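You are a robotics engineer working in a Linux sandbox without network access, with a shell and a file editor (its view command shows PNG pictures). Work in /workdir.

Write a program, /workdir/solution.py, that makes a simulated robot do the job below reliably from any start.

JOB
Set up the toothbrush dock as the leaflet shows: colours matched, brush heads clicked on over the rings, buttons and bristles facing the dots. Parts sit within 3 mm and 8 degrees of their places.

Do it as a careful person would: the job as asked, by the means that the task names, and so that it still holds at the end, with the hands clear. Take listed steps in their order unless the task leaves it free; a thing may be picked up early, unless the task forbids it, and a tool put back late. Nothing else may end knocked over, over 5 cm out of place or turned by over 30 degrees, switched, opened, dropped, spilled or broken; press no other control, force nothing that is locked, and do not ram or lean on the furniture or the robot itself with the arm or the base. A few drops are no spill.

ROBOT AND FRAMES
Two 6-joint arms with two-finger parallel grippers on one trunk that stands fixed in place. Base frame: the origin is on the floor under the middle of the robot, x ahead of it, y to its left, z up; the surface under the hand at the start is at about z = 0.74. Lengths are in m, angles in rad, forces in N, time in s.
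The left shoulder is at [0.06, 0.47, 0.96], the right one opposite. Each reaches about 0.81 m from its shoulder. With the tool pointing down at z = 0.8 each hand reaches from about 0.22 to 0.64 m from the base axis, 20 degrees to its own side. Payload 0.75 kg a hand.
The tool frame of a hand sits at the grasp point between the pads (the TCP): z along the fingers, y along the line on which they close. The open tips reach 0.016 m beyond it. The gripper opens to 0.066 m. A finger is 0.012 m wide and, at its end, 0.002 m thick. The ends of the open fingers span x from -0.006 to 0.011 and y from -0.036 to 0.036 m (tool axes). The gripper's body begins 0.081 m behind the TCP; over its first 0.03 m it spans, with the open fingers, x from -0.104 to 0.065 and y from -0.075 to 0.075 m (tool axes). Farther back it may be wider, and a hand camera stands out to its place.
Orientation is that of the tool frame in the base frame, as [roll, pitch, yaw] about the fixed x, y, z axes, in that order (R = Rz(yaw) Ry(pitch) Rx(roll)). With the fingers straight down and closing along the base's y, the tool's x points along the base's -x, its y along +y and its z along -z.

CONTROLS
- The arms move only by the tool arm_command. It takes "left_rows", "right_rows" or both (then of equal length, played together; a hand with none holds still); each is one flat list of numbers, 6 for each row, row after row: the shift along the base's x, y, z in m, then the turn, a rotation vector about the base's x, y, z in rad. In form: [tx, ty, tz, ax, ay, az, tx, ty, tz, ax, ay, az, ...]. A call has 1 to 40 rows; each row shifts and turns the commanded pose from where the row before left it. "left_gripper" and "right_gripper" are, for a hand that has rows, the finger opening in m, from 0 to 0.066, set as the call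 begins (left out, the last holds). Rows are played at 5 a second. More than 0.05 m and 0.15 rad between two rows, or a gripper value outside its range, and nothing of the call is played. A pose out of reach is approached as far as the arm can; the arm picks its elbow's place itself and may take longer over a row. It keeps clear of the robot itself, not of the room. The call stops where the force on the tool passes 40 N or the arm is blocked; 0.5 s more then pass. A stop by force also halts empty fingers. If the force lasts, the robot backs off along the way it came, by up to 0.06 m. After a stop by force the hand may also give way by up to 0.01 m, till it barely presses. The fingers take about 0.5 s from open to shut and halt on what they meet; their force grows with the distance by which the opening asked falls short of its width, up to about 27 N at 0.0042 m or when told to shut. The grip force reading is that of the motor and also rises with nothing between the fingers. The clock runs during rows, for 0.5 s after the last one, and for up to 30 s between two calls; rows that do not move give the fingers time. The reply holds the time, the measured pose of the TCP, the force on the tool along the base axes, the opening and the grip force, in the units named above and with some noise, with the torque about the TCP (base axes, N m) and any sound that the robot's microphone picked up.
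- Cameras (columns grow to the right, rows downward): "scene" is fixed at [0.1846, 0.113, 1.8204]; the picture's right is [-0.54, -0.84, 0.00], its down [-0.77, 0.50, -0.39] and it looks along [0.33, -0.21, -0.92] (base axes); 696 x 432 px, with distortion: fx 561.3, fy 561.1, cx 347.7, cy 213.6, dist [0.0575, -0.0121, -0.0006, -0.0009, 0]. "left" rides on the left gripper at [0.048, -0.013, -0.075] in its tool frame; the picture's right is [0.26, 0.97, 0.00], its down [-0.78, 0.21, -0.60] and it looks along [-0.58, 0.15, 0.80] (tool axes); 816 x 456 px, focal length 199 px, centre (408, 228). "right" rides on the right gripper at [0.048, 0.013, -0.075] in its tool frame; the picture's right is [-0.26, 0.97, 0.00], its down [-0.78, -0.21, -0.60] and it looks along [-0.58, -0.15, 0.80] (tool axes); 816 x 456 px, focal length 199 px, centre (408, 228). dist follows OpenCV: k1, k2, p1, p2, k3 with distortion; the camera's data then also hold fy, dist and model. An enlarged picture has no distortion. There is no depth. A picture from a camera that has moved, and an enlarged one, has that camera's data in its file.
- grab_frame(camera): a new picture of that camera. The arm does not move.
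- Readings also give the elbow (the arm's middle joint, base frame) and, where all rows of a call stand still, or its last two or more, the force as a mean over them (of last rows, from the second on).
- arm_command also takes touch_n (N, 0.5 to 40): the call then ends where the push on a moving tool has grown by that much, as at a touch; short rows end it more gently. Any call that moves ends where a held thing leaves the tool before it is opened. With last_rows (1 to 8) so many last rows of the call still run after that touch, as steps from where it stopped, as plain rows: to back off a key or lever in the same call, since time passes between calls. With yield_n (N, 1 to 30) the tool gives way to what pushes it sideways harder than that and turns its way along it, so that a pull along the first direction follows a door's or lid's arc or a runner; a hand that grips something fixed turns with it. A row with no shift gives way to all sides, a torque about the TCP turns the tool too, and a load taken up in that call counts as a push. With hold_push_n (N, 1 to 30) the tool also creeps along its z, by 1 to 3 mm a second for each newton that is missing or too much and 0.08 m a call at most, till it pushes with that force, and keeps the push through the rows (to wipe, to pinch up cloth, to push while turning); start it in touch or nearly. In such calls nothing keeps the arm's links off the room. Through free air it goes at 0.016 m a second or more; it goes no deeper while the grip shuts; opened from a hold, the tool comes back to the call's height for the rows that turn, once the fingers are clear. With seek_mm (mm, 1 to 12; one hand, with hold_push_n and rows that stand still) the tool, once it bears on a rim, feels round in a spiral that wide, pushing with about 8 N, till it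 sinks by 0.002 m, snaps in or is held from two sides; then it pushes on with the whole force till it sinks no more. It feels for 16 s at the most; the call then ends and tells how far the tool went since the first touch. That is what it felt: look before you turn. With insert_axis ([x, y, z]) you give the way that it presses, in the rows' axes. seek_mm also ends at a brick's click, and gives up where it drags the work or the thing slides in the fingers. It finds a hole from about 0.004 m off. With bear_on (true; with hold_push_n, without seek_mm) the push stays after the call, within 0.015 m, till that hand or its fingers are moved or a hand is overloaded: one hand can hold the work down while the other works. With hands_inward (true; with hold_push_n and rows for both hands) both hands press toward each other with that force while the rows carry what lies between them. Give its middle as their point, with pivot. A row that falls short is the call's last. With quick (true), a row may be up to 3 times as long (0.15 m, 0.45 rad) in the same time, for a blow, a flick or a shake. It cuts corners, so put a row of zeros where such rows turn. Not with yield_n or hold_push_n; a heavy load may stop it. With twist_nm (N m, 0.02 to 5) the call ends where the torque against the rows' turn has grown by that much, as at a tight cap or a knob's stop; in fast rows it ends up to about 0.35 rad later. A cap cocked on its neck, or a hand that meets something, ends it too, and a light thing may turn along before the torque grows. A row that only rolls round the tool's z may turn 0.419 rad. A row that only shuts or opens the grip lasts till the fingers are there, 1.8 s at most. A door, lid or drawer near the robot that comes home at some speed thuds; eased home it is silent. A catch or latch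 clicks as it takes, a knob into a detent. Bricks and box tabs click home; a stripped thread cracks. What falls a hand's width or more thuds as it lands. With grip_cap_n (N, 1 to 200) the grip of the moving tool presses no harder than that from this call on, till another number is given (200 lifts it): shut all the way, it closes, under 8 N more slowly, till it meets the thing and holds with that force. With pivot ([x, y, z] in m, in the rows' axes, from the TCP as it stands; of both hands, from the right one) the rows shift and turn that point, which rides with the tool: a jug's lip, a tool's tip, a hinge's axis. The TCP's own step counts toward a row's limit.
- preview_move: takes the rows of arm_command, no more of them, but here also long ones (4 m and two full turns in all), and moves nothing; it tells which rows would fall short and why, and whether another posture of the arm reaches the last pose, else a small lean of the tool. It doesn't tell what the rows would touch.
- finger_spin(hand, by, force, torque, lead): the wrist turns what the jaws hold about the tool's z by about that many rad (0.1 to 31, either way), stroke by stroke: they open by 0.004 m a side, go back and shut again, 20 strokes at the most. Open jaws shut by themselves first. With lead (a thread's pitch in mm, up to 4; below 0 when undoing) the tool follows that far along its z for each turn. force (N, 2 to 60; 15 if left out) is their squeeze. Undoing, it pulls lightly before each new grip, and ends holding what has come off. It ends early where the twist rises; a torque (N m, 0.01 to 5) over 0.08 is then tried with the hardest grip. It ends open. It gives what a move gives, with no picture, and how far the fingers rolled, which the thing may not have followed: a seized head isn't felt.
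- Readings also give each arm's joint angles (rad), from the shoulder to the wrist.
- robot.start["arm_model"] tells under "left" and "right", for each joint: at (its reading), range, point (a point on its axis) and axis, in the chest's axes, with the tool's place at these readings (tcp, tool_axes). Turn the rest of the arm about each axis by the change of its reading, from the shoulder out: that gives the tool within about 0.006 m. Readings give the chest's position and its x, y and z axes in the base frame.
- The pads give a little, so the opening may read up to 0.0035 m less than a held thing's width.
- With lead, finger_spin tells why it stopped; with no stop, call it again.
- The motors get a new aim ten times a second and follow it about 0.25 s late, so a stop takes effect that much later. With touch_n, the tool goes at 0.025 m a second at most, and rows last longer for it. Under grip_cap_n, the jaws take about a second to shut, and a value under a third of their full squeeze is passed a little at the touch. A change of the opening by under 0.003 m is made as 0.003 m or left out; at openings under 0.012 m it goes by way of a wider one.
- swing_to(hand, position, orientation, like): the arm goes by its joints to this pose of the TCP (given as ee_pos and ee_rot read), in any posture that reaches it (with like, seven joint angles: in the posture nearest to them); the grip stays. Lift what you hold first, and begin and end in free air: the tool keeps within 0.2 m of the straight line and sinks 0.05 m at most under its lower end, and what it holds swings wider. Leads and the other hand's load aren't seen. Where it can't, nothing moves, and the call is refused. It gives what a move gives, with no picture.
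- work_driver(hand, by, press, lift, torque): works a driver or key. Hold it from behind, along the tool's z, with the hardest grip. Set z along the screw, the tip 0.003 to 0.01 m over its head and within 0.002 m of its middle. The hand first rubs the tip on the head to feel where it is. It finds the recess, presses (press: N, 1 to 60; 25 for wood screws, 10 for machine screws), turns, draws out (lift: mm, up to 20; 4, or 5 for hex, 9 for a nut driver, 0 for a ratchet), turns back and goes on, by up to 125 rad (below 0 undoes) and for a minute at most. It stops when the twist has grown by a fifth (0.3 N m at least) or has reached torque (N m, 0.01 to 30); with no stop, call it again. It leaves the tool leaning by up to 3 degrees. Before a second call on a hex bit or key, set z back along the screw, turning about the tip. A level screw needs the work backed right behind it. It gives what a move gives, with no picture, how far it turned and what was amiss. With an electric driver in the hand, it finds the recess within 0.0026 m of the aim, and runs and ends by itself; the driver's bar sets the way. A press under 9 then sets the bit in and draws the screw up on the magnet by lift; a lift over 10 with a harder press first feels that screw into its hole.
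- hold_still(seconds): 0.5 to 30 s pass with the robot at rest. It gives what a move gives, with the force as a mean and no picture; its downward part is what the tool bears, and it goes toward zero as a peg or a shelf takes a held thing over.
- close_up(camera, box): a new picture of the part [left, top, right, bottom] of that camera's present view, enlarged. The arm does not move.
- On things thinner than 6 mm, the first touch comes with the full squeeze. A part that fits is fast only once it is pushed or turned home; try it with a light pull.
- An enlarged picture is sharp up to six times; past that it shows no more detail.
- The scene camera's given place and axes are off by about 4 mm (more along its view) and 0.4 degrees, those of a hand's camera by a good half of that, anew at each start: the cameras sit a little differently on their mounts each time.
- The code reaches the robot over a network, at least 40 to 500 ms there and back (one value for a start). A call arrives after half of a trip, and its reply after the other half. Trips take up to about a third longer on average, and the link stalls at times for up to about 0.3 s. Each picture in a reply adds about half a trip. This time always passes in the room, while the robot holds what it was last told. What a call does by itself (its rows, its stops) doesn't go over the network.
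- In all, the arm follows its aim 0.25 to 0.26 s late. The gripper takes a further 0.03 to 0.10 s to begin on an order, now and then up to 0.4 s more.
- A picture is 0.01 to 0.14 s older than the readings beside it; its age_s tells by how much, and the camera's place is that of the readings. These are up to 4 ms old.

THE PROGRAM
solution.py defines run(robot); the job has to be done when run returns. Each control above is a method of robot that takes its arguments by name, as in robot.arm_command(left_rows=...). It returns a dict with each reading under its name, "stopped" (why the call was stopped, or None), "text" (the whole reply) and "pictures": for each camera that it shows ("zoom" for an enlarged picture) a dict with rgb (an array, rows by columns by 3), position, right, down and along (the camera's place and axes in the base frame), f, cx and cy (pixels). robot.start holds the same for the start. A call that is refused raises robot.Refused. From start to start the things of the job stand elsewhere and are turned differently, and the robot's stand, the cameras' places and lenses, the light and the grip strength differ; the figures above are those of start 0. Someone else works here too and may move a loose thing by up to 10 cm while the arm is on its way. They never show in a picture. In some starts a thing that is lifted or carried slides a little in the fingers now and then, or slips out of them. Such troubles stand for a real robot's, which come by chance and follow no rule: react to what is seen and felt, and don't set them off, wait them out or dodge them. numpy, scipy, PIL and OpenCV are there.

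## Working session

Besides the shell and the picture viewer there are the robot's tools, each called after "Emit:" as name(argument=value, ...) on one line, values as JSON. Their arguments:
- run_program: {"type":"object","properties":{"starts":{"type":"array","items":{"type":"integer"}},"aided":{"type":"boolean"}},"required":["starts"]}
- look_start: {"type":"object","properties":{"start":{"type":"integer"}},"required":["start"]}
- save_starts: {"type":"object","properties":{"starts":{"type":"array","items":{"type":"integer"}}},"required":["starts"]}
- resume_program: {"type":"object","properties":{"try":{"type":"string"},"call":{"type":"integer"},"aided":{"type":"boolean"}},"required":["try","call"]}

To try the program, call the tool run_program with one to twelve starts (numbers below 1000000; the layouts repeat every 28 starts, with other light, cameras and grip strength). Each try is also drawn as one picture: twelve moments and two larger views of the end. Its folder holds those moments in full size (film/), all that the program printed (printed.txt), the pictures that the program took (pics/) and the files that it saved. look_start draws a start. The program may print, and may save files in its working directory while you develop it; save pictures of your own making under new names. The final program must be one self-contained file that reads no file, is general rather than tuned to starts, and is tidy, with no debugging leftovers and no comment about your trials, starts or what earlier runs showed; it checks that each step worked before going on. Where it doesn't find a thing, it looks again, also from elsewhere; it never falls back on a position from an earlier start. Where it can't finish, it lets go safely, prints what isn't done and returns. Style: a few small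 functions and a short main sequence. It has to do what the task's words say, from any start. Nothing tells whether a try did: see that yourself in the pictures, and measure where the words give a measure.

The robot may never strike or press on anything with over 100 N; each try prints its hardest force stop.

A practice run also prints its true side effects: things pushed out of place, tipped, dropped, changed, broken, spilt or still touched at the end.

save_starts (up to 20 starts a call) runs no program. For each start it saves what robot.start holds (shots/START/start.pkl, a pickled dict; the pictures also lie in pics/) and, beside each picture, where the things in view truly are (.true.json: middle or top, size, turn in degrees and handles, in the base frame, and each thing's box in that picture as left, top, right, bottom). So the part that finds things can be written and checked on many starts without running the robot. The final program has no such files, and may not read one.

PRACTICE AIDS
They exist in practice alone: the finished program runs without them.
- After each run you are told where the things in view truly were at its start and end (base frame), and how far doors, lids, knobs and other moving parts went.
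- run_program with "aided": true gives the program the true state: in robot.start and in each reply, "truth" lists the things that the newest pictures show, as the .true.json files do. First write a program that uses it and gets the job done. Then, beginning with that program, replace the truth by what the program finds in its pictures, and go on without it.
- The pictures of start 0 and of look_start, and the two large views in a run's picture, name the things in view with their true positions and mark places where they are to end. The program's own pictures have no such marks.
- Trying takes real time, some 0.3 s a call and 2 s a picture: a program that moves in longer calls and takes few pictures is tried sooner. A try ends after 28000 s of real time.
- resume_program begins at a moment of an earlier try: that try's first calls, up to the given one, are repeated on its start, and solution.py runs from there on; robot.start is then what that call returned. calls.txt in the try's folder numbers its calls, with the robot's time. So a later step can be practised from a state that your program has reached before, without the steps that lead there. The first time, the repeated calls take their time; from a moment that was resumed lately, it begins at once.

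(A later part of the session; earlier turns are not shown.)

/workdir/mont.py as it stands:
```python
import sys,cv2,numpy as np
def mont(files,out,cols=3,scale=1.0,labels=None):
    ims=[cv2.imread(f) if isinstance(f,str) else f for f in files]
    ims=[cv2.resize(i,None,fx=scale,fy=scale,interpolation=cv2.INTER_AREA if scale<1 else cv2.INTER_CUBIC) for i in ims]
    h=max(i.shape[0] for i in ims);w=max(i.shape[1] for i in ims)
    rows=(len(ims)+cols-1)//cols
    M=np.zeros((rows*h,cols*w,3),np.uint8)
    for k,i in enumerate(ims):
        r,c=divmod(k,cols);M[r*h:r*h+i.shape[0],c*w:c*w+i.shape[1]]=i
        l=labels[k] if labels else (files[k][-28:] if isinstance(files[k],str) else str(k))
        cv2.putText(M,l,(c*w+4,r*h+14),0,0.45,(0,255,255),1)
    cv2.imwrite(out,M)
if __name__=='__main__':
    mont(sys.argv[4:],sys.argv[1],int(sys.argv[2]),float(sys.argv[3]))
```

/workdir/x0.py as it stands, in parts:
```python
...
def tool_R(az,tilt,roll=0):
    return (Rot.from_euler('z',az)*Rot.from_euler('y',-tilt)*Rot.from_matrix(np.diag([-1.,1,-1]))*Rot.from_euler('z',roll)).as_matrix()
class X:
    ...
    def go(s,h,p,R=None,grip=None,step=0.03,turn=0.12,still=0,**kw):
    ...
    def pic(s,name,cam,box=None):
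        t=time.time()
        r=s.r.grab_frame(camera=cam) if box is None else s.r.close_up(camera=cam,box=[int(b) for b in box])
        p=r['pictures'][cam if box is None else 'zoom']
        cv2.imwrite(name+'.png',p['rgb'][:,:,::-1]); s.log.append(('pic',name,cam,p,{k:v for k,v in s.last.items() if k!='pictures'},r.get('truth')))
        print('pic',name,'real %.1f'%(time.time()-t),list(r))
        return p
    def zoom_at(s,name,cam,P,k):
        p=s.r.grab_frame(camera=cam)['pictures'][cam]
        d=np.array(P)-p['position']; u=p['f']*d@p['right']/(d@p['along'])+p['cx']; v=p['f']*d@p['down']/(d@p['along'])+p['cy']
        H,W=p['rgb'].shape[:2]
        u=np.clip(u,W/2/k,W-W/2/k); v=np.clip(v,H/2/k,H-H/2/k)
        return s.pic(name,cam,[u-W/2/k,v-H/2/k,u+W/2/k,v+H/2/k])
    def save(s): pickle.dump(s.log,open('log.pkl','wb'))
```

View /workdir/v/a.png

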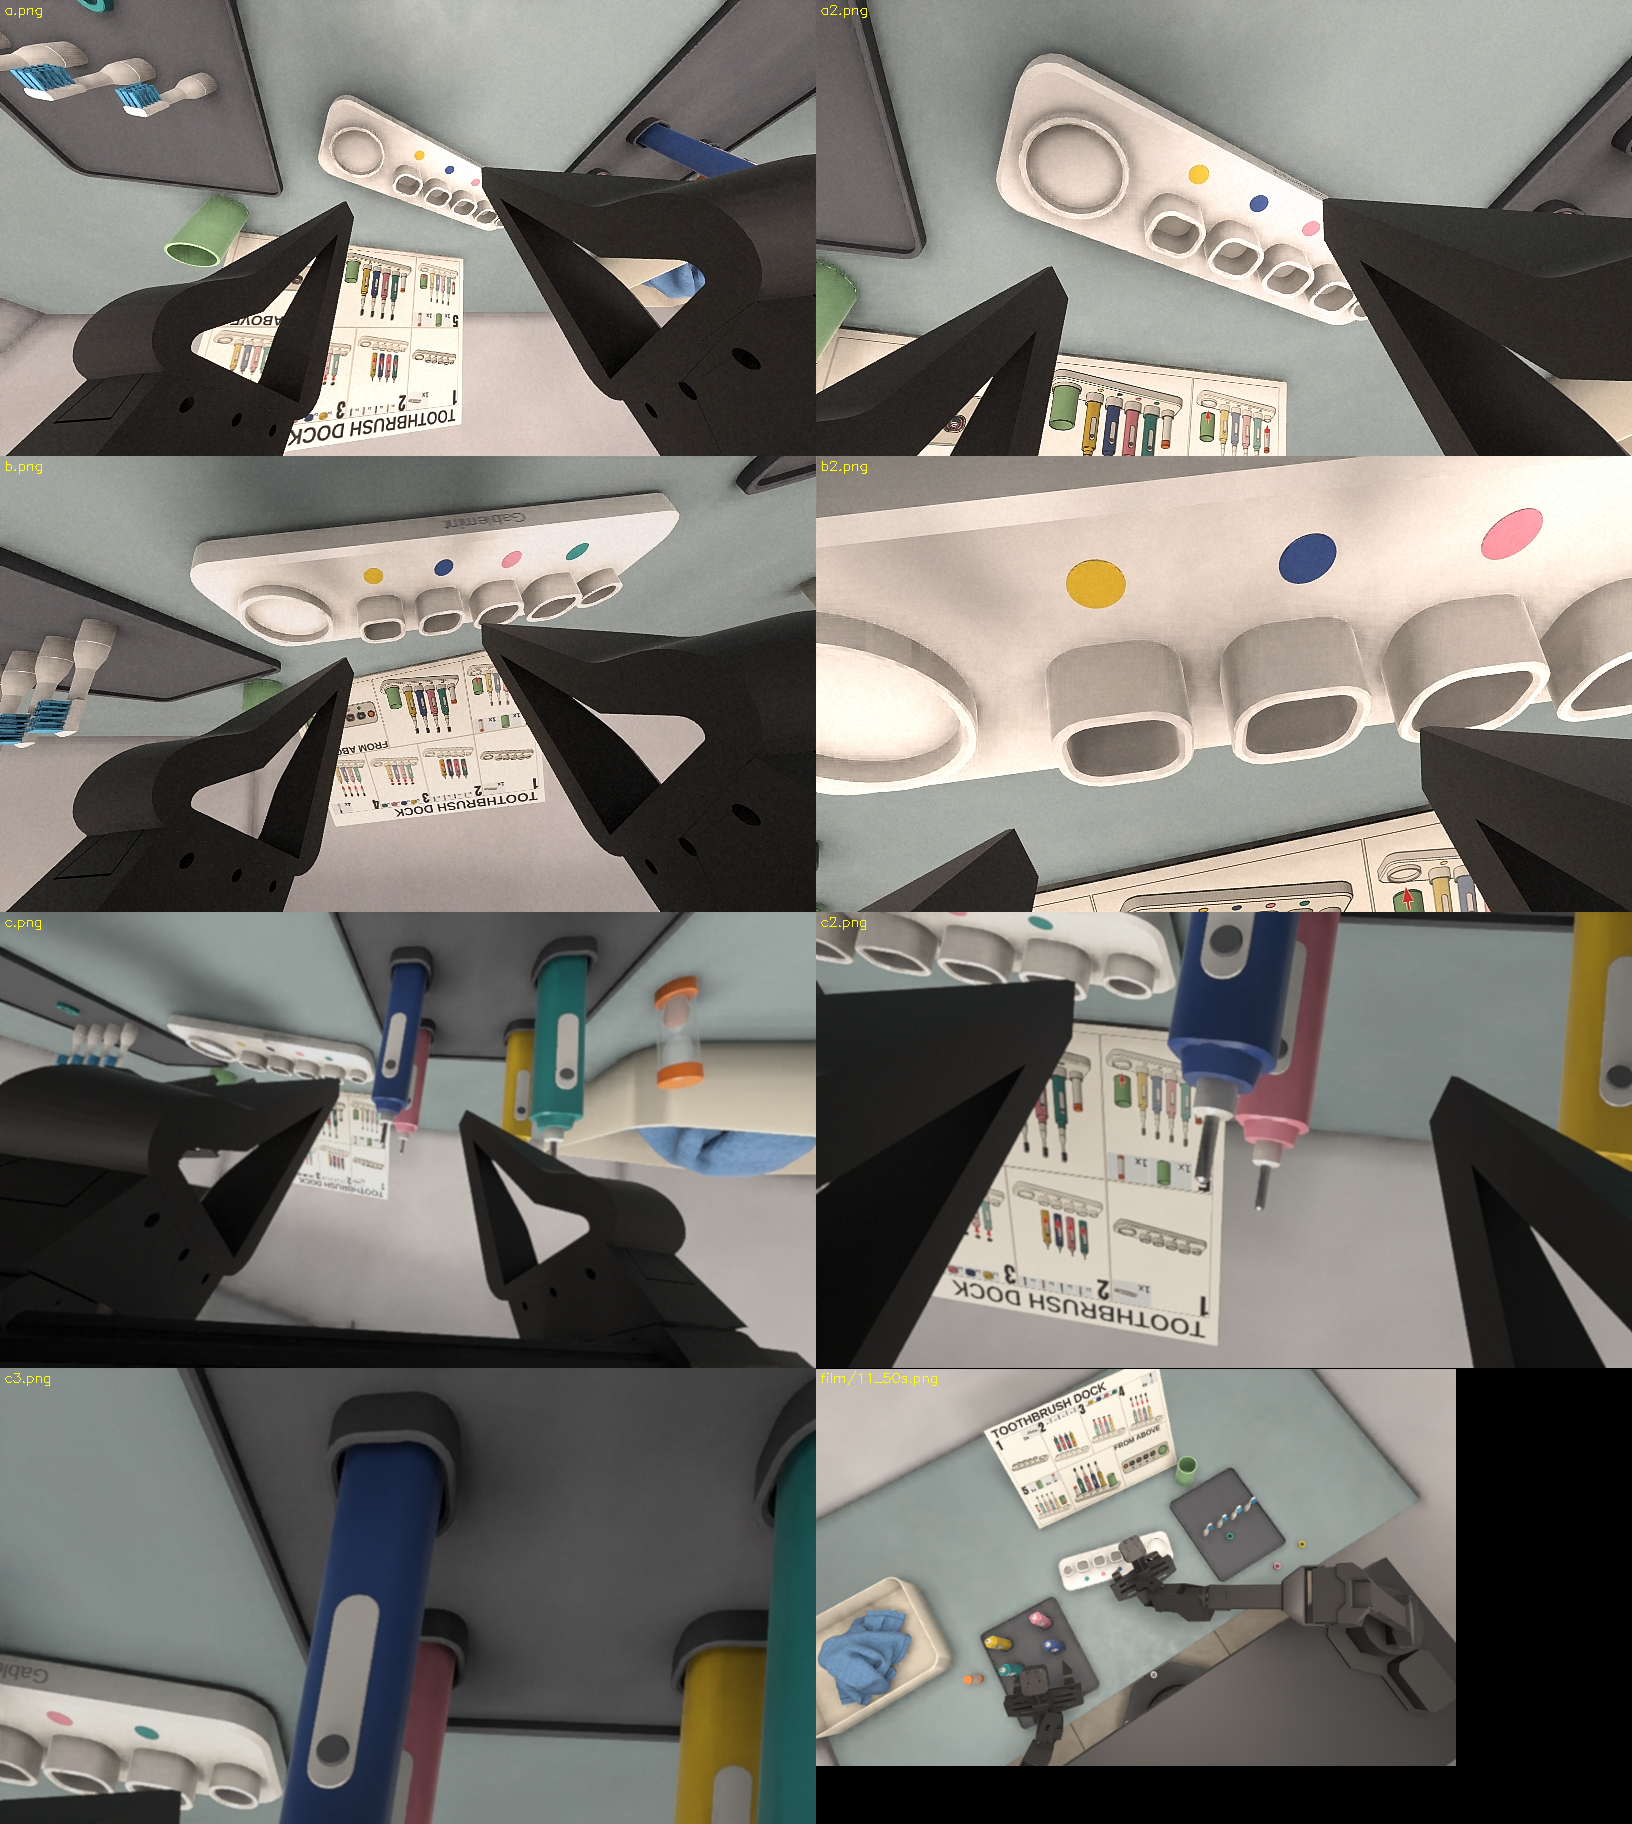

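```bash
cd /workdir; cat > kin.py <<'E'
import numpy as np
from scipy.spatial.transform import Rotation as Rot
JO=[0,1,3,4,5,6]
def rotv(v):
    a=np.linalg.norm(v)
    if a<1e-12: return np.eye(3)
    k=np.asarray(v)/a; K=np.array([[0,-k[2],k[1]],[k[2],0,-k[0]],[-k[1],k[0],0]])
    return np.eye(3)+np.sin(a)*K+(1-np.cos(a))*K@K
def logR(R): return Rot.from_matrix(R).as_rotvec()
class Kin:
    def __init__(s,start,h):
        m=start['arm_model'][h]
        C=np.array(start['chest axes']).T; c=np.array(start['chest position'])
        s.at=np.array(m['at'])[JO]; s.rng=np.array(m['range'])[JO]
        s.pt=np.array(m['point'])[JO]@C.T+c; s.ax=np.array(m['axis'])[JO]@C.T
        s.ax/=np.linalg.norm(s.ax,axis=1)[:,None]
        s.tcp=C@m['tcp']+c; s.R=Rot.from_matrix(C@np.array(m['tool_axes']).T).as_matrix()
    def fk(s,q,jac=False):
        R=np.eye(3);t=np.zeros(3);P=[];A=[]
        for i in range(6):
            P.append(R@s.pt[i]+t);A.append(R@s.ax[i])
            Q=rotv(s.ax[i]*(q[i]-s.at[i])); t=t+R@(s.pt[i]-Q@s.pt[i]); R=R@Q
        p=R@s.tcp+t
        if not jac: return p,R@s.R
        P=np.array(P);A=np.array(A)
        return p,R@s.R,np.r_[np.cross(A,p-P).T,A.T],P
    def ik(s,p,R,q):
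        q=np.array(q,float)
        for _ in range(50):
            a,B,J,_=s.fk(q,True); e=np.r_[p-a,logR(R@B.T)]
            if np.abs(e).max()<1e-7: break
            d=np.linalg.solve(J.T@J+1e-6*np.eye(6),J.T@e); q+=d*min(1,0.3/np.abs(d).max())
        return q
E
python3 - <<'E'
import pickle,numpy as np
from kin import *
np.set_printoptions(precision=1,suppress=True,linewidth=170)
st=pickle.load(open('shots/10/start.pkl','rb'))
log=pickle.load(open('runs/005_start10/log.pkl','rb'))
K={h:Kin(st,h) for h in ('left','right')}
for l in log:
    if l[0]!='go': continue
    _,h,p,R,r=l
    q=np.array(r[h+'_joint angles'])[JO]
    qc=K[h].ik(p,R,q); pm=np.array(r[h+'_ee_pos']); Rm=Rot.from_euler('xyz',r[h+'_ee_rot']).as_matrix()
    qm=K[h].ik(pm,Rm,q)
    print(h,r['time_s'],'cmd',qc*1e3,'meas',qm*1e3,'err',(qm-qc)*1e3, r[h+'_wrist_force'])
E
```

```text
left 2.6 cmd [ 621.7 -206.5 1830.2   -6.8 1530.   619.7] meas [ 617.  -197.7 1812.9    4.5 1547.6  615.5] err [ -4.7   8.8 -17.3  11.3  17.6  -4.2] [3.2, -2.5, 2.0]
right 5.0 cmd [ 754.   462.1 1409.2  -69.4 1016.9  258.5] meas [ 748.5  447.8 1439.6  -60.8 1014.   256.3] err [ -5.5 -14.3  30.4   8.6  -2.8  -2.2] [-4.3, -4.0, 0.4]
right 6.3 cmd [ 754.   462.1 1409.2  -69.4 1016.9  258.5] meas [ 748.7  450.3 1436.7  -60.3 1011.2  255.2] err [ -5.3 -11.8  27.5   9.1  -5.7  -3.3] [-3.5, -3.9, -0.5]
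right 7.5 cmd [ 754.   462.1 1409.2  -69.4 1016.9  258.5] meas [ 748.8  450.9 1435.2  -60.6 1011.2  255.5] err [ -5.2 -11.2  26.    8.8  -5.7  -3. ] [-3.4, -4.4, 0.7]
right 8.9 cmd [ 752.6  464.5 1405.2  -68.9 1018.4  256.8] meas [ 748.8  452.  1432.4  -60.5 1012.9  255.4] err [ -3.7 -12.5  27.2   8.4  -5.5  -1.4] [-3.2, -3.0, -0.1]
right 9.8 cmd [ 751.1  467.  1401.1  -68.4 1019.9  255. ] meas [ 748.9  455.1 1428.   -60.5 1012.2  253.4] err [ -2.2 -11.9  26.8   7.9  -7.7  -1.6] [-4.4, -3.6, -0.7]
right 10.6 cmd [ 749.7  469.4 1397.1  -67.9 1021.4  253.3] meas [ 748.7  456.9 1426.5  -59.9 1011.8  251. ] err [ -1.  -12.6  29.4   8.   -9.6  -2.3] [-4.9, -5.7, 0.5]
right 11.4 cmd [ 748.3  471.9 1393.   -67.4 1022.9  251.6] meas [ 749.   461.3 1417.7  -61.6 1012.3  250. ] err [  0.8 -10.6  24.7   5.8 -10.6  -1.6] [-5.0, -4.5, -1.1]
right 12.2 cmd [ 746.8  474.4 1388.9  -67.  1024.4  249.8] meas [ 747.8  461.2 1415.8  -61.2 1014.3  248.5] err [  1.  -13.2  26.9   5.8 -10.1  -1.3] [-5.2, -4.8, -1.3]
right 13.1 cmd [ 745.4  476.8 1384.8  -66.5 1026.   248.1] meas [ 746.4  464.6 1411.9  -60.7 1014.7  246.9] err [  1.  -12.2  27.1   5.7 -11.3  -1.2] [-4.9, -5.4, -0.5]
right 13.9 cmd [ 746.8  474.4 1388.9  -67.  1024.4  249.8] meas [ 746.3  465.2 1410.5  -60.7 1015.5  246.7] err [-0.6 -9.1 21.6  6.3 -9.  -3.1] [-2.4, -3.0, 0.1]
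right 14.7 cmd [ 748.3  471.9 1393.   -67.4 1022.9  251.6] meas [ 746.1  464.3 1412.   -60.1 1012.7  246.2] err [ -2.2  -7.6  19.    7.4 -10.2  -5.4] [-3.2, -3.0, -0.7]
right 15.6 cmd [ 749.7  469.4 1397.1  -67.9 1021.4  253.3] meas [ 745.8  466.1 1408.8  -59.1 1016.9  245.3] err [-3.9 -3.3 11.7  8.9 -4.4 -7.9] [-0.2, 0.4, 1.1]
right 16.4 cmd [ 751.1  467.  1401.1  -68.4 1019.9  255. ] meas [ 746.7  465.8 1410.3  -60.2 1015.   248.8] err [-4.4 -1.2  9.1  8.2 -4.8 -6.2] [0.4, -0.1, 1.4]
right 17.2 cmd [ 752.6  464.5 1405.2  -68.9 1018.4  256.8] meas [ 749.3  464.9 1412.4  -61.1 1013.9  251.9] err [-3.2  0.4  7.2  7.8 -4.5 -4.9] [1.7, 1.7, 1.6]
right 18.0 cmd [ 754.   462.1 1409.2  -69.4 1016.9  258.5] meas [ 749.9  466.9 1411.7  -61.2 1016.9  252.6] err [-4.1  4.8  2.4  8.1  0.  -5.8] [2.9, 1.1, 1.1]
right 18.9 cmd [ 755.4  459.7 1413.2  -69.9 1015.4  260.2] meas [ 749.4  466.2 1414.9  -58.9 1015.9  249.1] err [ -6.1   6.5   1.7  11.    0.5 -11.2] [3.4, 2.9, 1.7]
right 19.7 cmd [ 756.9  457.3 1417.2  -70.4 1013.9  262. ] meas [ 753.1  465.3 1421.4  -59.9 1011.4  253.5] err [-3.8  8.1  4.2 10.5 -2.5 -8.5] [3.9, 2.7, 1.4]
right 20.5 cmd [ 758.4  459.5 1413.4  -70.8 1015.5  263.6] meas [ 755.7  466.3 1421.9  -62.3 1012.5  257.4] err [-2.8  6.7  8.5  8.4 -3.  -6.3] [1.4, 0.8, 0.1]
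right 21.4 cmd [ 760.   461.8 1409.7  -71.1 1017.1  265.2] meas [ 756.3  466.2 1422.   -62.5 1012.6  258. ] err [-3.7  4.4 12.3  8.7 -4.5 -7.2] [-2.1, -1.4, 0.0]
right 22.2 cmd [ 761.5  464.1 1405.9  -71.5 1018.7  266.8] meas [ 756.4  466.5 1421.6  -62.5 1012.7  258.2] err [-5.1  2.3 15.7  9.  -6.  -8.6] [-1.5, -1.5, -1.0]
right 23.0 cmd [ 763.   466.4 1402.   -71.9 1020.3  268.4] meas [ 759.   466.5 1421.5  -61.2 1012.4  261. ] err [-4.   0.1 19.5 10.7 -7.9 -7.4] [-0.8, -1.4, 0.4]
right 23.9 cmd [ 764.5  468.8 1398.2  -72.3 1021.9  269.9] meas [ 759.   466.7 1421.2  -61.  1012.5  259.9] err [ -5.5  -2.   23.   11.3  -9.4 -10. ] [-1.4, -1.6, 0.0]
right 24.8 cmd [ 766.1  471.1 1394.3  -72.7 1023.6  271.5] meas [ 760.2  466.5 1420.9  -62.5 1011.3  263.7] err [ -5.8  -4.6  26.6  10.2 -12.2  -7.8] [-3.9, -4.4, -1.8]
right 25.6 cmd [ 764.5  468.8 1398.2  -72.3 1021.9  269.9] meas [ 760.1  467.4 1418.4  -61.5 1013.7  261.1] err [-4.5 -1.3 20.2 10.8 -8.3 -8.9] [-3.6, -3.3, -0.7]
right 26.4 cmd [ 763.   466.4 1402.   -71.9 1020.3  268.4] meas [ 760.1  467.8 1417.5  -61.5 1014.3  261. ] err [-2.9  1.4 15.4 10.4 -6.1 -7.3] [-0.6, 0.1, 0.9]
right 27.3 cmd [ 761.5  464.1 1405.9  -71.5 1018.7  266.8] meas [ 760.1  467.8 1417.5  -61.5 1014.3  261. ] err [-1.4  3.7 11.6 10.1 -4.4 -5.8] [-1.4, -1.7, -0.8]
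right 28.1 cmd [ 760.   461.8 1409.7  -71.1 1017.1  265.2] meas [ 758.8  468.  1416.5  -63.4 1015.5  260.7] err [-1.2  6.1  6.8  7.8 -1.6 -4.5] [-0.2, -0.3, -0.2]
right 28.9 cmd [ 758.4  459.5 1413.4  -70.8 1015.5  263.6] meas [ 756.3  467.6 1417.8  -62.7 1014.4  258. ] err [-2.2  8.1  4.3  8.1 -1.1 -5.6] [1.4, 2.2, 1.2]
right 29.7 cmd [ 756.9  457.3 1417.2  -70.4 1013.9  262. ] meas [ 755.7  467.4 1418.9  -62.5 1013.5  257.4] err [-1.2 10.1  1.6  7.8 -0.4 -4.7] [2.4, 2.9, 0.6]
right 30.6 cmd [ 755.4  455.  1421.   -70.  1012.3  260.4] meas [ 755.5  466.  1428.9  -63.4 1009.1  256.1] err [ 0.1 11.   7.9  6.6 -3.2 -4.3] [3.5, 3.0, 0.6]
right 31.4 cmd [ 753.8  452.7 1424.7  -69.6 1010.8  258.8] meas [ 754.4  466.9 1429.2  -62.5 1009.8  254.7] err [ 0.6 14.2  4.5  7.1 -0.9 -4.1] [3.1, 3.3, 0.1]
right 32.2 cmd [ 753.8  451.7 1422.9  -69.5 1013.6  258.6] meas [ 753.6  467.1 1429.9  -61.7 1010.8  253.5] err [-0.2 15.5  6.9  7.8 -2.8 -5. ] [2.3, 1.7, -0.4]
right 33.0 cmd [ 753.8  450.6 1421.1  -69.4 1016.4  258.3] meas [ 753.7  466.4 1431.   -61.8 1010.3  253.7] err [-0.1 15.8  9.9  7.6 -6.1 -4.6] [2.5, 1.8, 0.2]
right 33.9 cmd [ 753.8  449.6 1419.3  -69.2 1019.2  258.1] meas [ 753.5  466.2 1431.4  -61.7 1010.2  253.6] err [-0.3 16.6 12.1  7.5 -9.  -4.5] [1.6, 2.1, -0.7]
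right 34.7 cmd [ 753.8  448.6 1417.5  -69.1 1022.1  257.9] meas [ 753.5  466.1 1431.6  -64.2 1010.7  254.9] err [ -0.3  17.5  14.1   4.9 -11.4  -3. ] [2.6, 3.2, -0.1]
right 35.5 cmd [ 753.8  447.6 1415.7  -69.  1024.9  257.6] meas [ 752.2  465.8 1431.8  -61.3 1014.3  252. ] err [ -1.6  18.2  16.1   7.7 -10.6  -5.6] [0.9, 1.1, -1.1]
right 36.4 cmd [ 753.8  446.6 1413.8  -68.9 1027.7  257.4] meas [ 753.   465.5 1431.8  -63.1 1018.1  253.8] err [-0.8 18.9 18.   5.7 -9.7 -3.6] [1.0, -0.1, -1.5]
right 37.2 cmd [ 753.8  447.6 1415.7  -69.  1024.9  257.6] meas [ 753.2  465.5 1431.1  -63.2 1018.8  253.9] err [-0.6 17.9 15.4  5.8 -6.1 -3.7] [0.3, -0.3, -1.0]
right 38.0 cmd [ 753.8  448.6 1417.5  -69.1 1022.1  257.9] meas [ 753.2  465.3 1430.8  -63.1 1019.3  253.9] err [-0.6 16.7 13.2  6.  -2.7 -4. ] [2.4, 2.7, -1.5]
right 38.9 cmd [ 753.8  449.6 1419.3  -69.2 1019.2  258.1] meas [ 753.   465.  1431.1  -63.1 1019.2  253.7] err [-0.8 15.4 11.8  6.1 -0.  -4.4] [2.6, 3.0, 0.5]
right 39.7 cmd [ 753.8  450.6 1421.1  -69.4 1016.4  258.3] meas [ 752.9  464.5 1432.2  -62.8 1015.5  253.5] err [-0.9 13.8 11.1  6.5 -0.9 -4.8] [3.5, 4.2, 0.3]
right 40.5 cmd [ 753.8  451.7 1422.9  -69.5 1013.6  258.6] meas [ 752.8  464.7 1431.8  -62.8 1015.6  253.3] err [-1.  13.   8.9  6.7  2.1 -5.2] [1.9, 1.4, -0.5]
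right 41.3 cmd [ 753.8  452.7 1424.7  -69.6 1010.8  258.8] meas [ 752.9  464.5 1431.8  -63.4 1014.   253.7] err [-0.9 11.8  7.1  6.2  3.2 -5.1] [2.2, 2.6, 0.5]
right 42.2 cmd [ 753.8  453.8 1426.5  -69.7 1008.   259. ] meas [ 752.2  464.  1433.   -61.3 1010.8  252. ] err [-1.6 10.2  6.5  8.4  2.8 -7. ] [2.4, 1.5, 1.3]
right 43.0 cmd [ 753.8  454.8 1428.2  -69.8 1005.2  259.2] meas [ 752.1  464.5 1433.3  -62.8 1005.1  252.7] err [-1.7  9.7  5.   7.  -0.1 -6.5] [2.6, 3.6, 0.4]
right 44.9 cmd [ 952.5  727.6 1371.1 -834.1  784.5 1484.3] meas [ 952.3  705.3 1425.1 -850.4  757.2 1504.2] err [ -0.2 -22.3  54.1 -16.3 -27.2  19.9] [-2.6, -5.7, 0.6]
left 47.9 cmd [ 704.8 -189.4 2380.  -636.2  216.1  753.3] meas [ 677.9 -234.2 2372.7 -395.4  233.   498.7] err [ -27.   -44.8   -7.3  240.8   16.9 -254.6] [-0.5, 0.0, 2.6]
left 49.1 cmd [  896.9   108.2  2337.7 -1595.8   377.1  2004.7] meas [  883.2    55.8  2368.8 -1575.    344.5  1967.5] err [-13.7 -52.4  31.1  20.9 -32.6 -37.1] [-1.4, 2.6, 1.0]
```

```bash
cd /workdir; cat > solution.py <<'E'
import sys; sys.path.insert(0,'/workdir')
from x0 import *
def run(robot):
    x=X(robot); D=np.radians
    T={t['name']:t for t in robot.start['truth']}
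    x.go('left',[0.3,0.45,1.1]); x.go('right',[0.3,-0.5,1.1])
    for i,(n,dz,k) in enumerate([('teal toothbrush handle',0.05,6),('teal toothbrush handle',0,3),('teal toothbrush handle',-0.05,6),('blue toothbrush handle',0.05,6),('sand timer',0,5),('toothbrush dock',0,3),('rinse beaker',0,6),('blue marker ring',0,6),('brush head',0,6)]):
        if n in T: x.zoom_at(f's{i}','scene',np.array(T[n]['centre'])+[0,0,dz],k)
    x.save()
E
```

```text
(no output)
```

Emit:
run_program(starts=[20,27], aided=true)

```text
start 20: the program ran to its end; ended at 14 s after 20 calls; force stops 0; side effects: none; picture: runs/006_start20/film.png
truly, at the start (base frame, m): toothbrush dock middle [0.559, -0.125, 0.761], turned 125.0 degrees; teal toothbrush handle middle [0.466, 0.277, 0.82], turned -91.0 degrees; teal marker ring middle [0.349, -0.368, 0.744], turned 143.0 degrees; pink toothbrush handle middle [0.533, 0.166, 0.82], turned -91.0 degrees; pink marker ring middle [0.562, -0.471, 0.749], turned -104.0 degrees; blue toothbrush handle middle [0.463, 0.168, 0.82], turned -91.0 degrees; blue marker ring middle [0.383, -0.278, 0.744], turned -135.0 degrees; yellow toothbrush handle middle [0.536, 0.276, 0.82], turned -91.0 degrees; yellow marker ring middle [0.63, -0.479, 0.749], turned 177.0 degrees; rinse beaker middle [0.687, -0.425, 0.781], turned 8.0 degrees; sand timer middle [0.404, 0.076, 0.78], turned -119.0 degrees; brush head middle [0.518, -0.349, 0.785], turned -90.0 degrees; brush head middle [0.518, -0.393, 0.785], turned -90.0 degrees; brush head middle [0.518, -0.437, 0.785], turned -90.0 degrees; brush head middle [0.518, -0.481, 0.785], turned -90.0 degrees; handle tray middle [0.46, 0.223, 0.748], turned -91.0 degrees
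truly, at the end (base frame, m): toothbrush dock middle [0.559, -0.125, 0.761], turned 125.0 degrees; teal toothbrush handle middle [0.466, 0.277, 0.82], turned -91.0 degrees; teal marker ring middle [0.349, -0.368, 0.744], turned 143.0 degrees; pink toothbrush handle middle [0.533, 0.166, 0.82], turned -91.0 degrees; pink marker ring middle [0.562, -0.471, 0.749], turned -104.0 degrees; blue toothbrush handle middle [0.463, 0.168, 0.82], turned -91.0 degrees; blue marker ring middle [0.383, -0.278, 0.744], turned -135.0 degrees; yellow toothbrush handle middle [0.536, 0.276, 0.82], turned -91.0 degrees; yellow marker ring middle [0.63, -0.479, 0.749], turned 177.0 degrees; rinse beaker middle [0.687, -0.425, 0.781], turned 8.0 degrees; sand timer middle [0.404, 0.076, 0.78], turned -119.0 degrees; brush head middle [0.518, -0.349, 0.785], turned -90.0 degrees; brush head middle [0.518, -0.393, 0.785], turned -90.0 degrees; brush head middle [0.518, -0.437, 0.785], turned -90.0 degrees; brush head middle [0.518, -0.481, 0.785], turned -90.0 degrees; brush head tray middle [0.515, -0.415, 0.749], turned -90.0 degrees
left to [0.3  0.45 1.1 ] err mm [ 3.1 -1.6  2.6] deg [-0.9831  0.9183  0.0167] F [0.5, -1.4, -3.0] None real 2.7 []
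right to [ 0.3 -0.5  1.1] err mm [ 4.6  1.5 -1. ] deg [0.6407 0.059  0.1085] F [3.6, -1.0, 2.2] None real 1.8 []
pic s0 real 0.7 ['stopped', 'text', '6.06 times; it has an f, cx and cy of its own', 'truth', 'pictures']
pic s1 real 0.7 ['stopped', 'text', '3.03 times; it has an f, cx and cy of its own', 'truth', 'pictures']
pic s2 real 0.7 ['stopped', 'text', '6.05 times; it has an f, cx and cy of its own', 'truth', 'pictures']
pic s3 real 0.8 ['stopped', 'text', '6.04 times; it has an f, cx and cy of its own', 'truth', 'pictures']
pic s4 real 0.7 ['stopped', 'text', '5.03 times; it has an f, cx and cy of its own', 'truth', 'pictures']
pic s5 real 0.8 ['stopped', 'text', '3.01 times; it has an f, cx and cy of its own', 'truth', 'pictures']
pic s6 real 0.8 ['stopped', 'text', '6.01 times; it has an f, cx and cy of its own', 'truth', 'pictures']
pic s7 real 0.7 ['stopped', 'text', '6.03 times; it has an f, cx and cy of its own', 'truth', 'pictures']
pic s8 real 0.7 ['stopped', 'text', '6.04 times; it has an f, cx and cy of its own', 'truth', 'pictures']

start 27: the program ran to its end; ended at 14 s after 20 calls; force stops 0; side effects: none; picture: runs/006_start27/film.png
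truly, at the start (base frame, m): toothbrush dock middle [0.424, -0.041, 0.761], turned -137.0 degrees; teal toothbrush handle middle [0.429, 0.311, 0.82], turned -78.0 degrees; teal marker ring middle [0.556, -0.453, 0.749], turned -153.0 degrees; pink toothbrush handle middle [0.52, 0.217, 0.82], turned -78.0 degrees; pink marker ring middle [0.416, -0.5, 0.744], turned 35.0 degrees; blue toothbrush handle middle [0.451, 0.203, 0.82], turned -78.0 degrees; blue marker ring middle [0.48, -0.237, 0.744], turned 98.0 degrees; yellow toothbrush handle middle [0.498, 0.325, 0.82], turned -78.0 degrees; yellow marker ring middle [0.434, -0.336, 0.749], turned 130.0 degrees; rinse beaker middle [0.634, -0.192, 0.781], turned 41.0 degrees; sand timer middle [0.427, 0.254, 0.785], turned 30.0 degrees; brush head middle [0.468, -0.299, 0.785], turned -90.0 degrees; brush head middle [0.468, -0.343, 0.785], turned -90.0 degrees; brush head middle [0.468, -0.387, 0.785], turned -90.0 degrees; brush head middle [0.468, -0.431, 0.785], turned -90.0 degrees; brush head tray middle [0.465, -0.365, 0.749], turned -90.0 degrees
truly, at the end (base frame, m): toothbrush dock middle [0.424, -0.041, 0.761], turned -137.0 degrees; teal toothbrush handle middle [0.429, 0.311, 0.82], turned -78.0 degrees; teal marker ring middle [0.556, -0.453, 0.749], turned -153.0 degrees; pink toothbrush handle middle [0.52, 0.217, 0.82], turned -78.0 degrees; pink marker ring middle [0.416, -0.5, 0.744], turned 35.0 degrees; blue toothbrush handle middle [0.451, 0.203, 0.82], turned -78.0 degrees; blue marker ring middle [0.48, -0.237, 0.744], turned 98.0 degrees; yellow toothbrush handle middle [0.498, 0.325, 0.82], turned -78.0 degrees; yellow marker ring middle [0.434, -0.336, 0.749], turned 130.0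 degrees; rinse beaker middle [0.634, -0.192, 0.781], turned 41.0 degrees; sand timer middle [0.427, 0.254, 0.785], turned 30.0 degrees; brush head middle [0.468, -0.299, 0.785], turned -90.0 degrees; brush head middle [0.468, -0.343, 0.785], turned -90.0 degrees; brush head middle [0.468, -0.387, 0.785], turned -90.0 degrees; brush head middle [0.468, -0.431, 0.785], turned -90.0 degrees; brush head tray middle [0.465, -0.365, 0.749], turned -90.0 degrees
left to [0.3  0.45 1.1 ] err mm [ 2.4 -1.3  1.5] deg [-0.8106  0.8042 -0.1016] F [0.7, -0.5, -2.9] None real 2.8 []
right to [ 0.3 -0.5  1.1] err mm [6.  1.1 0.4] deg [0.2963 0.2872 0.1112] F [2.9, -0.1, 0.6] None real 2.0 []
pic s0 real 0.7 ['stopped', 'text', '6.04 times; it has an f, cx and cy of its own', 'truth', 'pictures']
pic s1 real 0.7 ['stopped', 'text', '3.02 times; it has an f, cx and cy of its own', 'truth', 'pictures']
pic s2 real 0.8 ['stopped', 'text', '6.05 times; it has an f, cx and cy of its own', 'truth', 'pictures']
pic s3 real 0.8 ['stopped', 'text', '6.04 times; it has an f, cx and cy of its own', 'truth', 'pictures']
pic s4 real 0.7 ['stopped', 'text', '5.00 times; it has an f, cx and cy of its own', 'truth', 'pictures']
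pic s5 real 0.7 ['stopped', 'text', '3.01 times; it has an f, cx and cy of its own', 'truth', 'pictures']
pic s6 real 0.7 ['stopped', 'text', '6.03 times; it has an f, cx and cy of its own', 'truth', 'pictures']
pic s7 real 0.7 ['stopped', 'text', '6.01 times; it has an f, cx and cy of its own', 'truth', 'pictures']
pic s8 real 0.8 ['stopped', 'text', '6.04 times; it has an f, cx and cy of its own', 'truth', 'pictures']
```

```bash
cd /workdir; python3 mont.py v/a.png 3 1 runs/006_start20/s{0,1,2,3,4,5}.png runs/006_start27/s{6,7,8}.png
```

```text
(no output)
```

View /workdir/v/a.png

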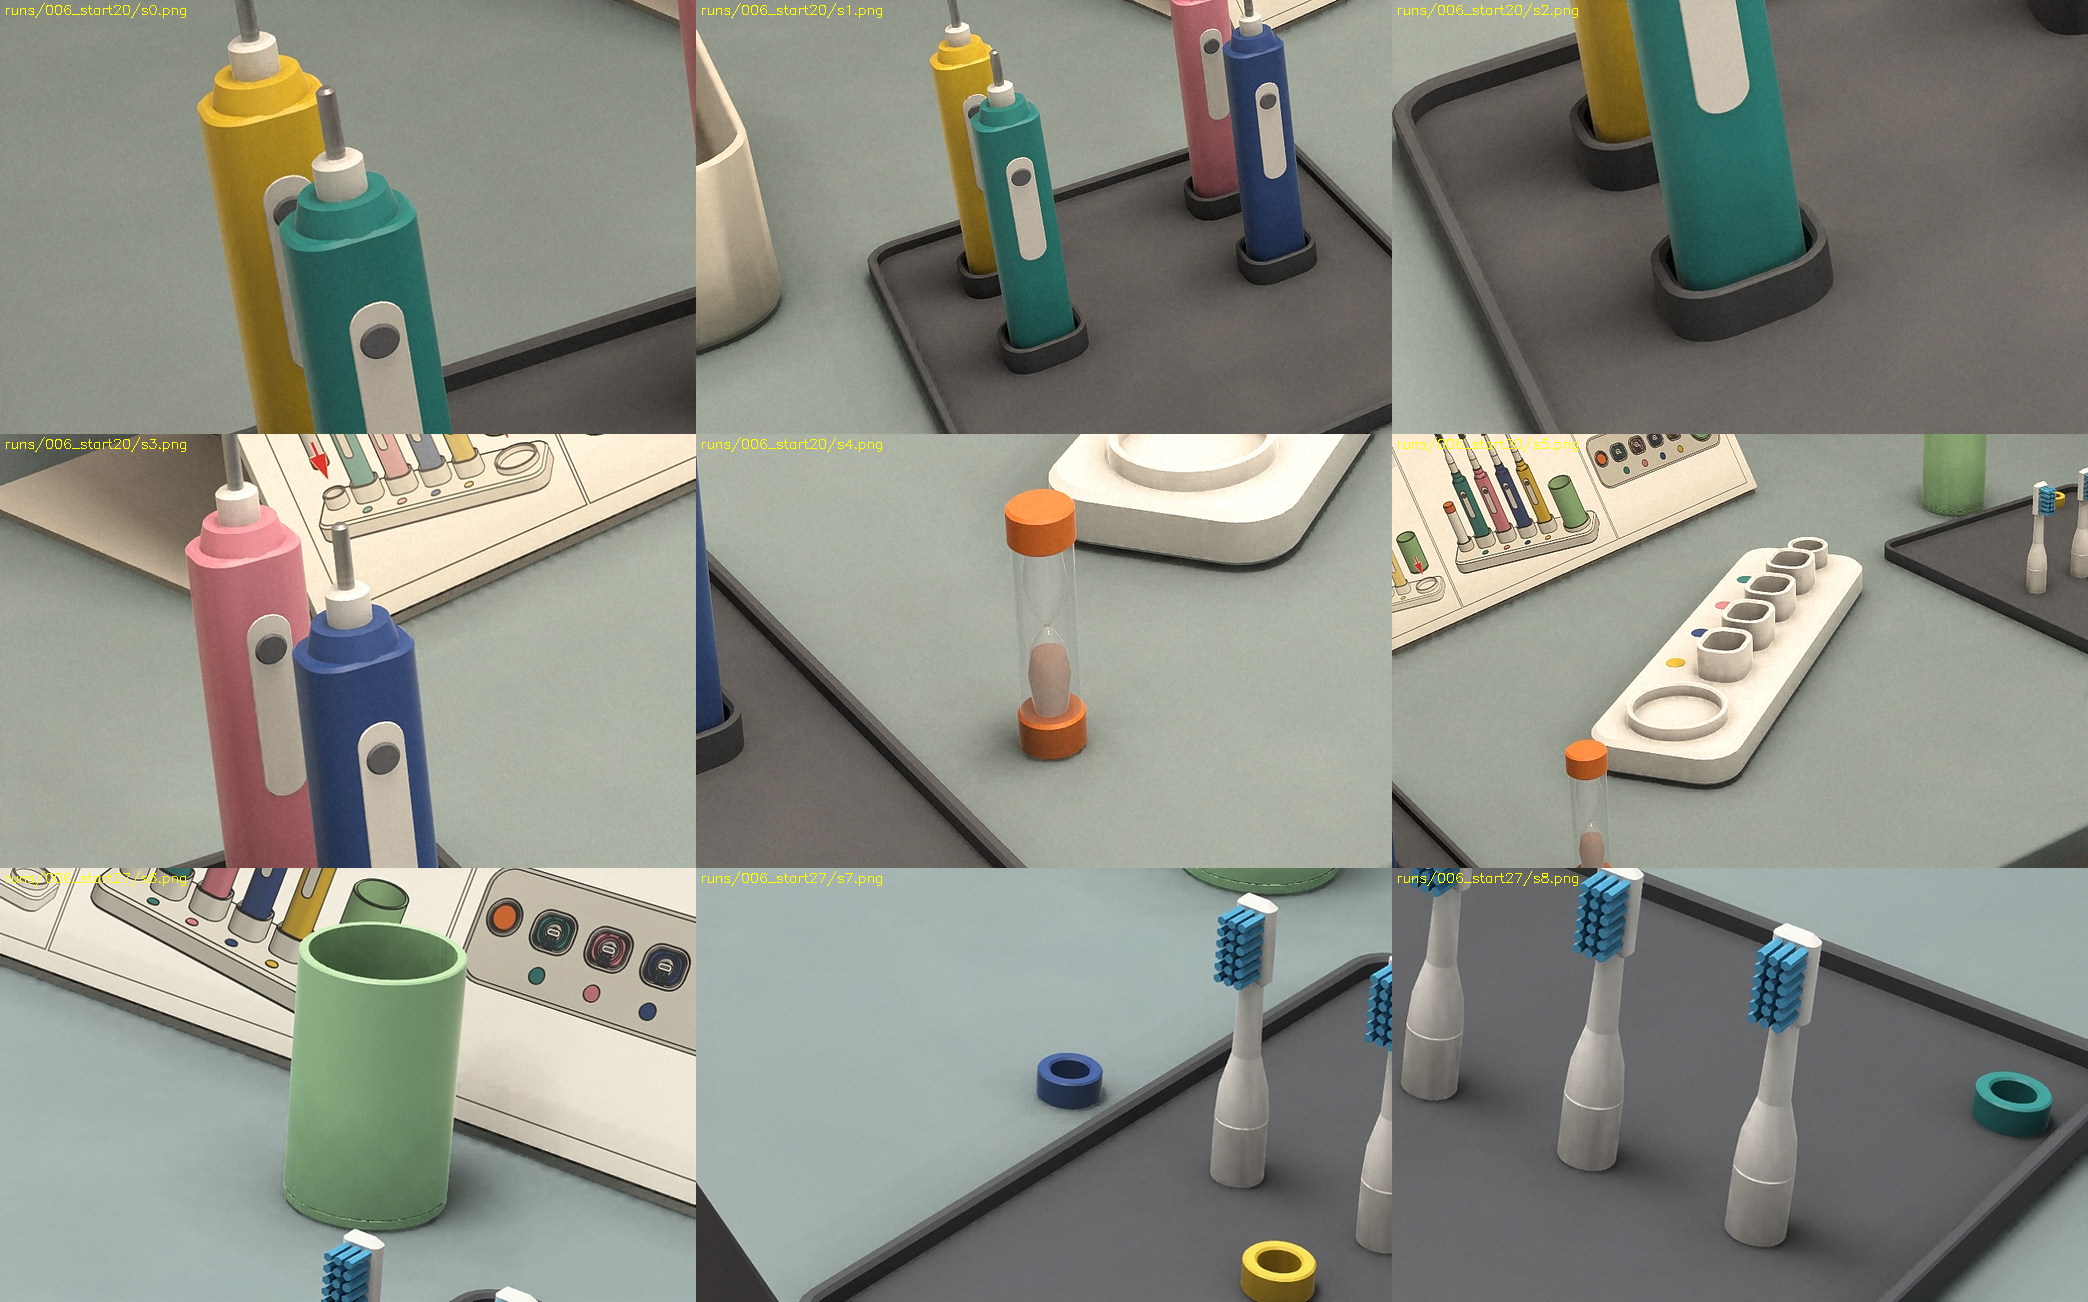

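```bash
cd /workdir; python3 - <<'E'
import re
s=open('x0.py').read()
s=s.replace("""        print('pic',name,'real %.1f'%(time.time()-t),list(r))\n""","")
s=s.replace("""        p=s.r.grab_frame(camera=cam)['pictures'][cam]
        d=""","""        p=s.pic(name+'_w',cam)
        d=""")
open('x0.py','w').write(s)
E
cat > solution.py <<'E'
import sys; sys.path.insert(0,'/workdir')
from x0 import *
from kin import *
def run(robot):
    x=X(robot); D=np.radians
    T={t['name']:t for t in robot.start['truth']}
    c=np.array(T['toothbrush dock']['centre'])
    x.go('left',[0.3,0.45,1.1]); x.go('right',[0.3,-0.5,1.1])
    x.zoom_at('sd','scene',c,3.5)
    rng=np.random.default_rng(1)
    for h,sg in (('right',-1),('left',1)):
        K=Kin(robot.start,h); n=0
        x.go(h,[0.35,sg*0.1,1.0])
        while n<22:
            az=-sg*D(rng.uniform(-20,90)); tilt=D(rng.uniform(0,45)); roll=D(rng.uniform(-40,40))
            R=tool_R(az,tilt,roll)
            p=c-R[:,2]*rng.uniform(0.12,0.22)+rng.uniform(-.06,.06,3)*[1,1,0]+R[:,0]*0.08
            if p[2]<(0.86 if h=='right' else 0.93) or p[0]<0.27: continue
            q=K.ik(p,R,np.array(x.last[h+'_joint angles'])[JO]); a,B=K.fk(q)
            if np.linalg.norm(a-p)>1e-3 or q[2]<0.5 or q[4]<0.4 or q[4]>2.0 or abs(q[3])>1.5 or abs(q[5])>2.9 or q[1]>1.15: continue
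            x.go(h,p,R,still=2); x.pic(f'{h}{n}',h); n+=1
        x.go(h,[0.33,sg*0.15,1.03],tool_R(0,0)); x.go(h,[0.3,sg*0.5,1.1])
    x.save()
E
```

```text
(no output)
```

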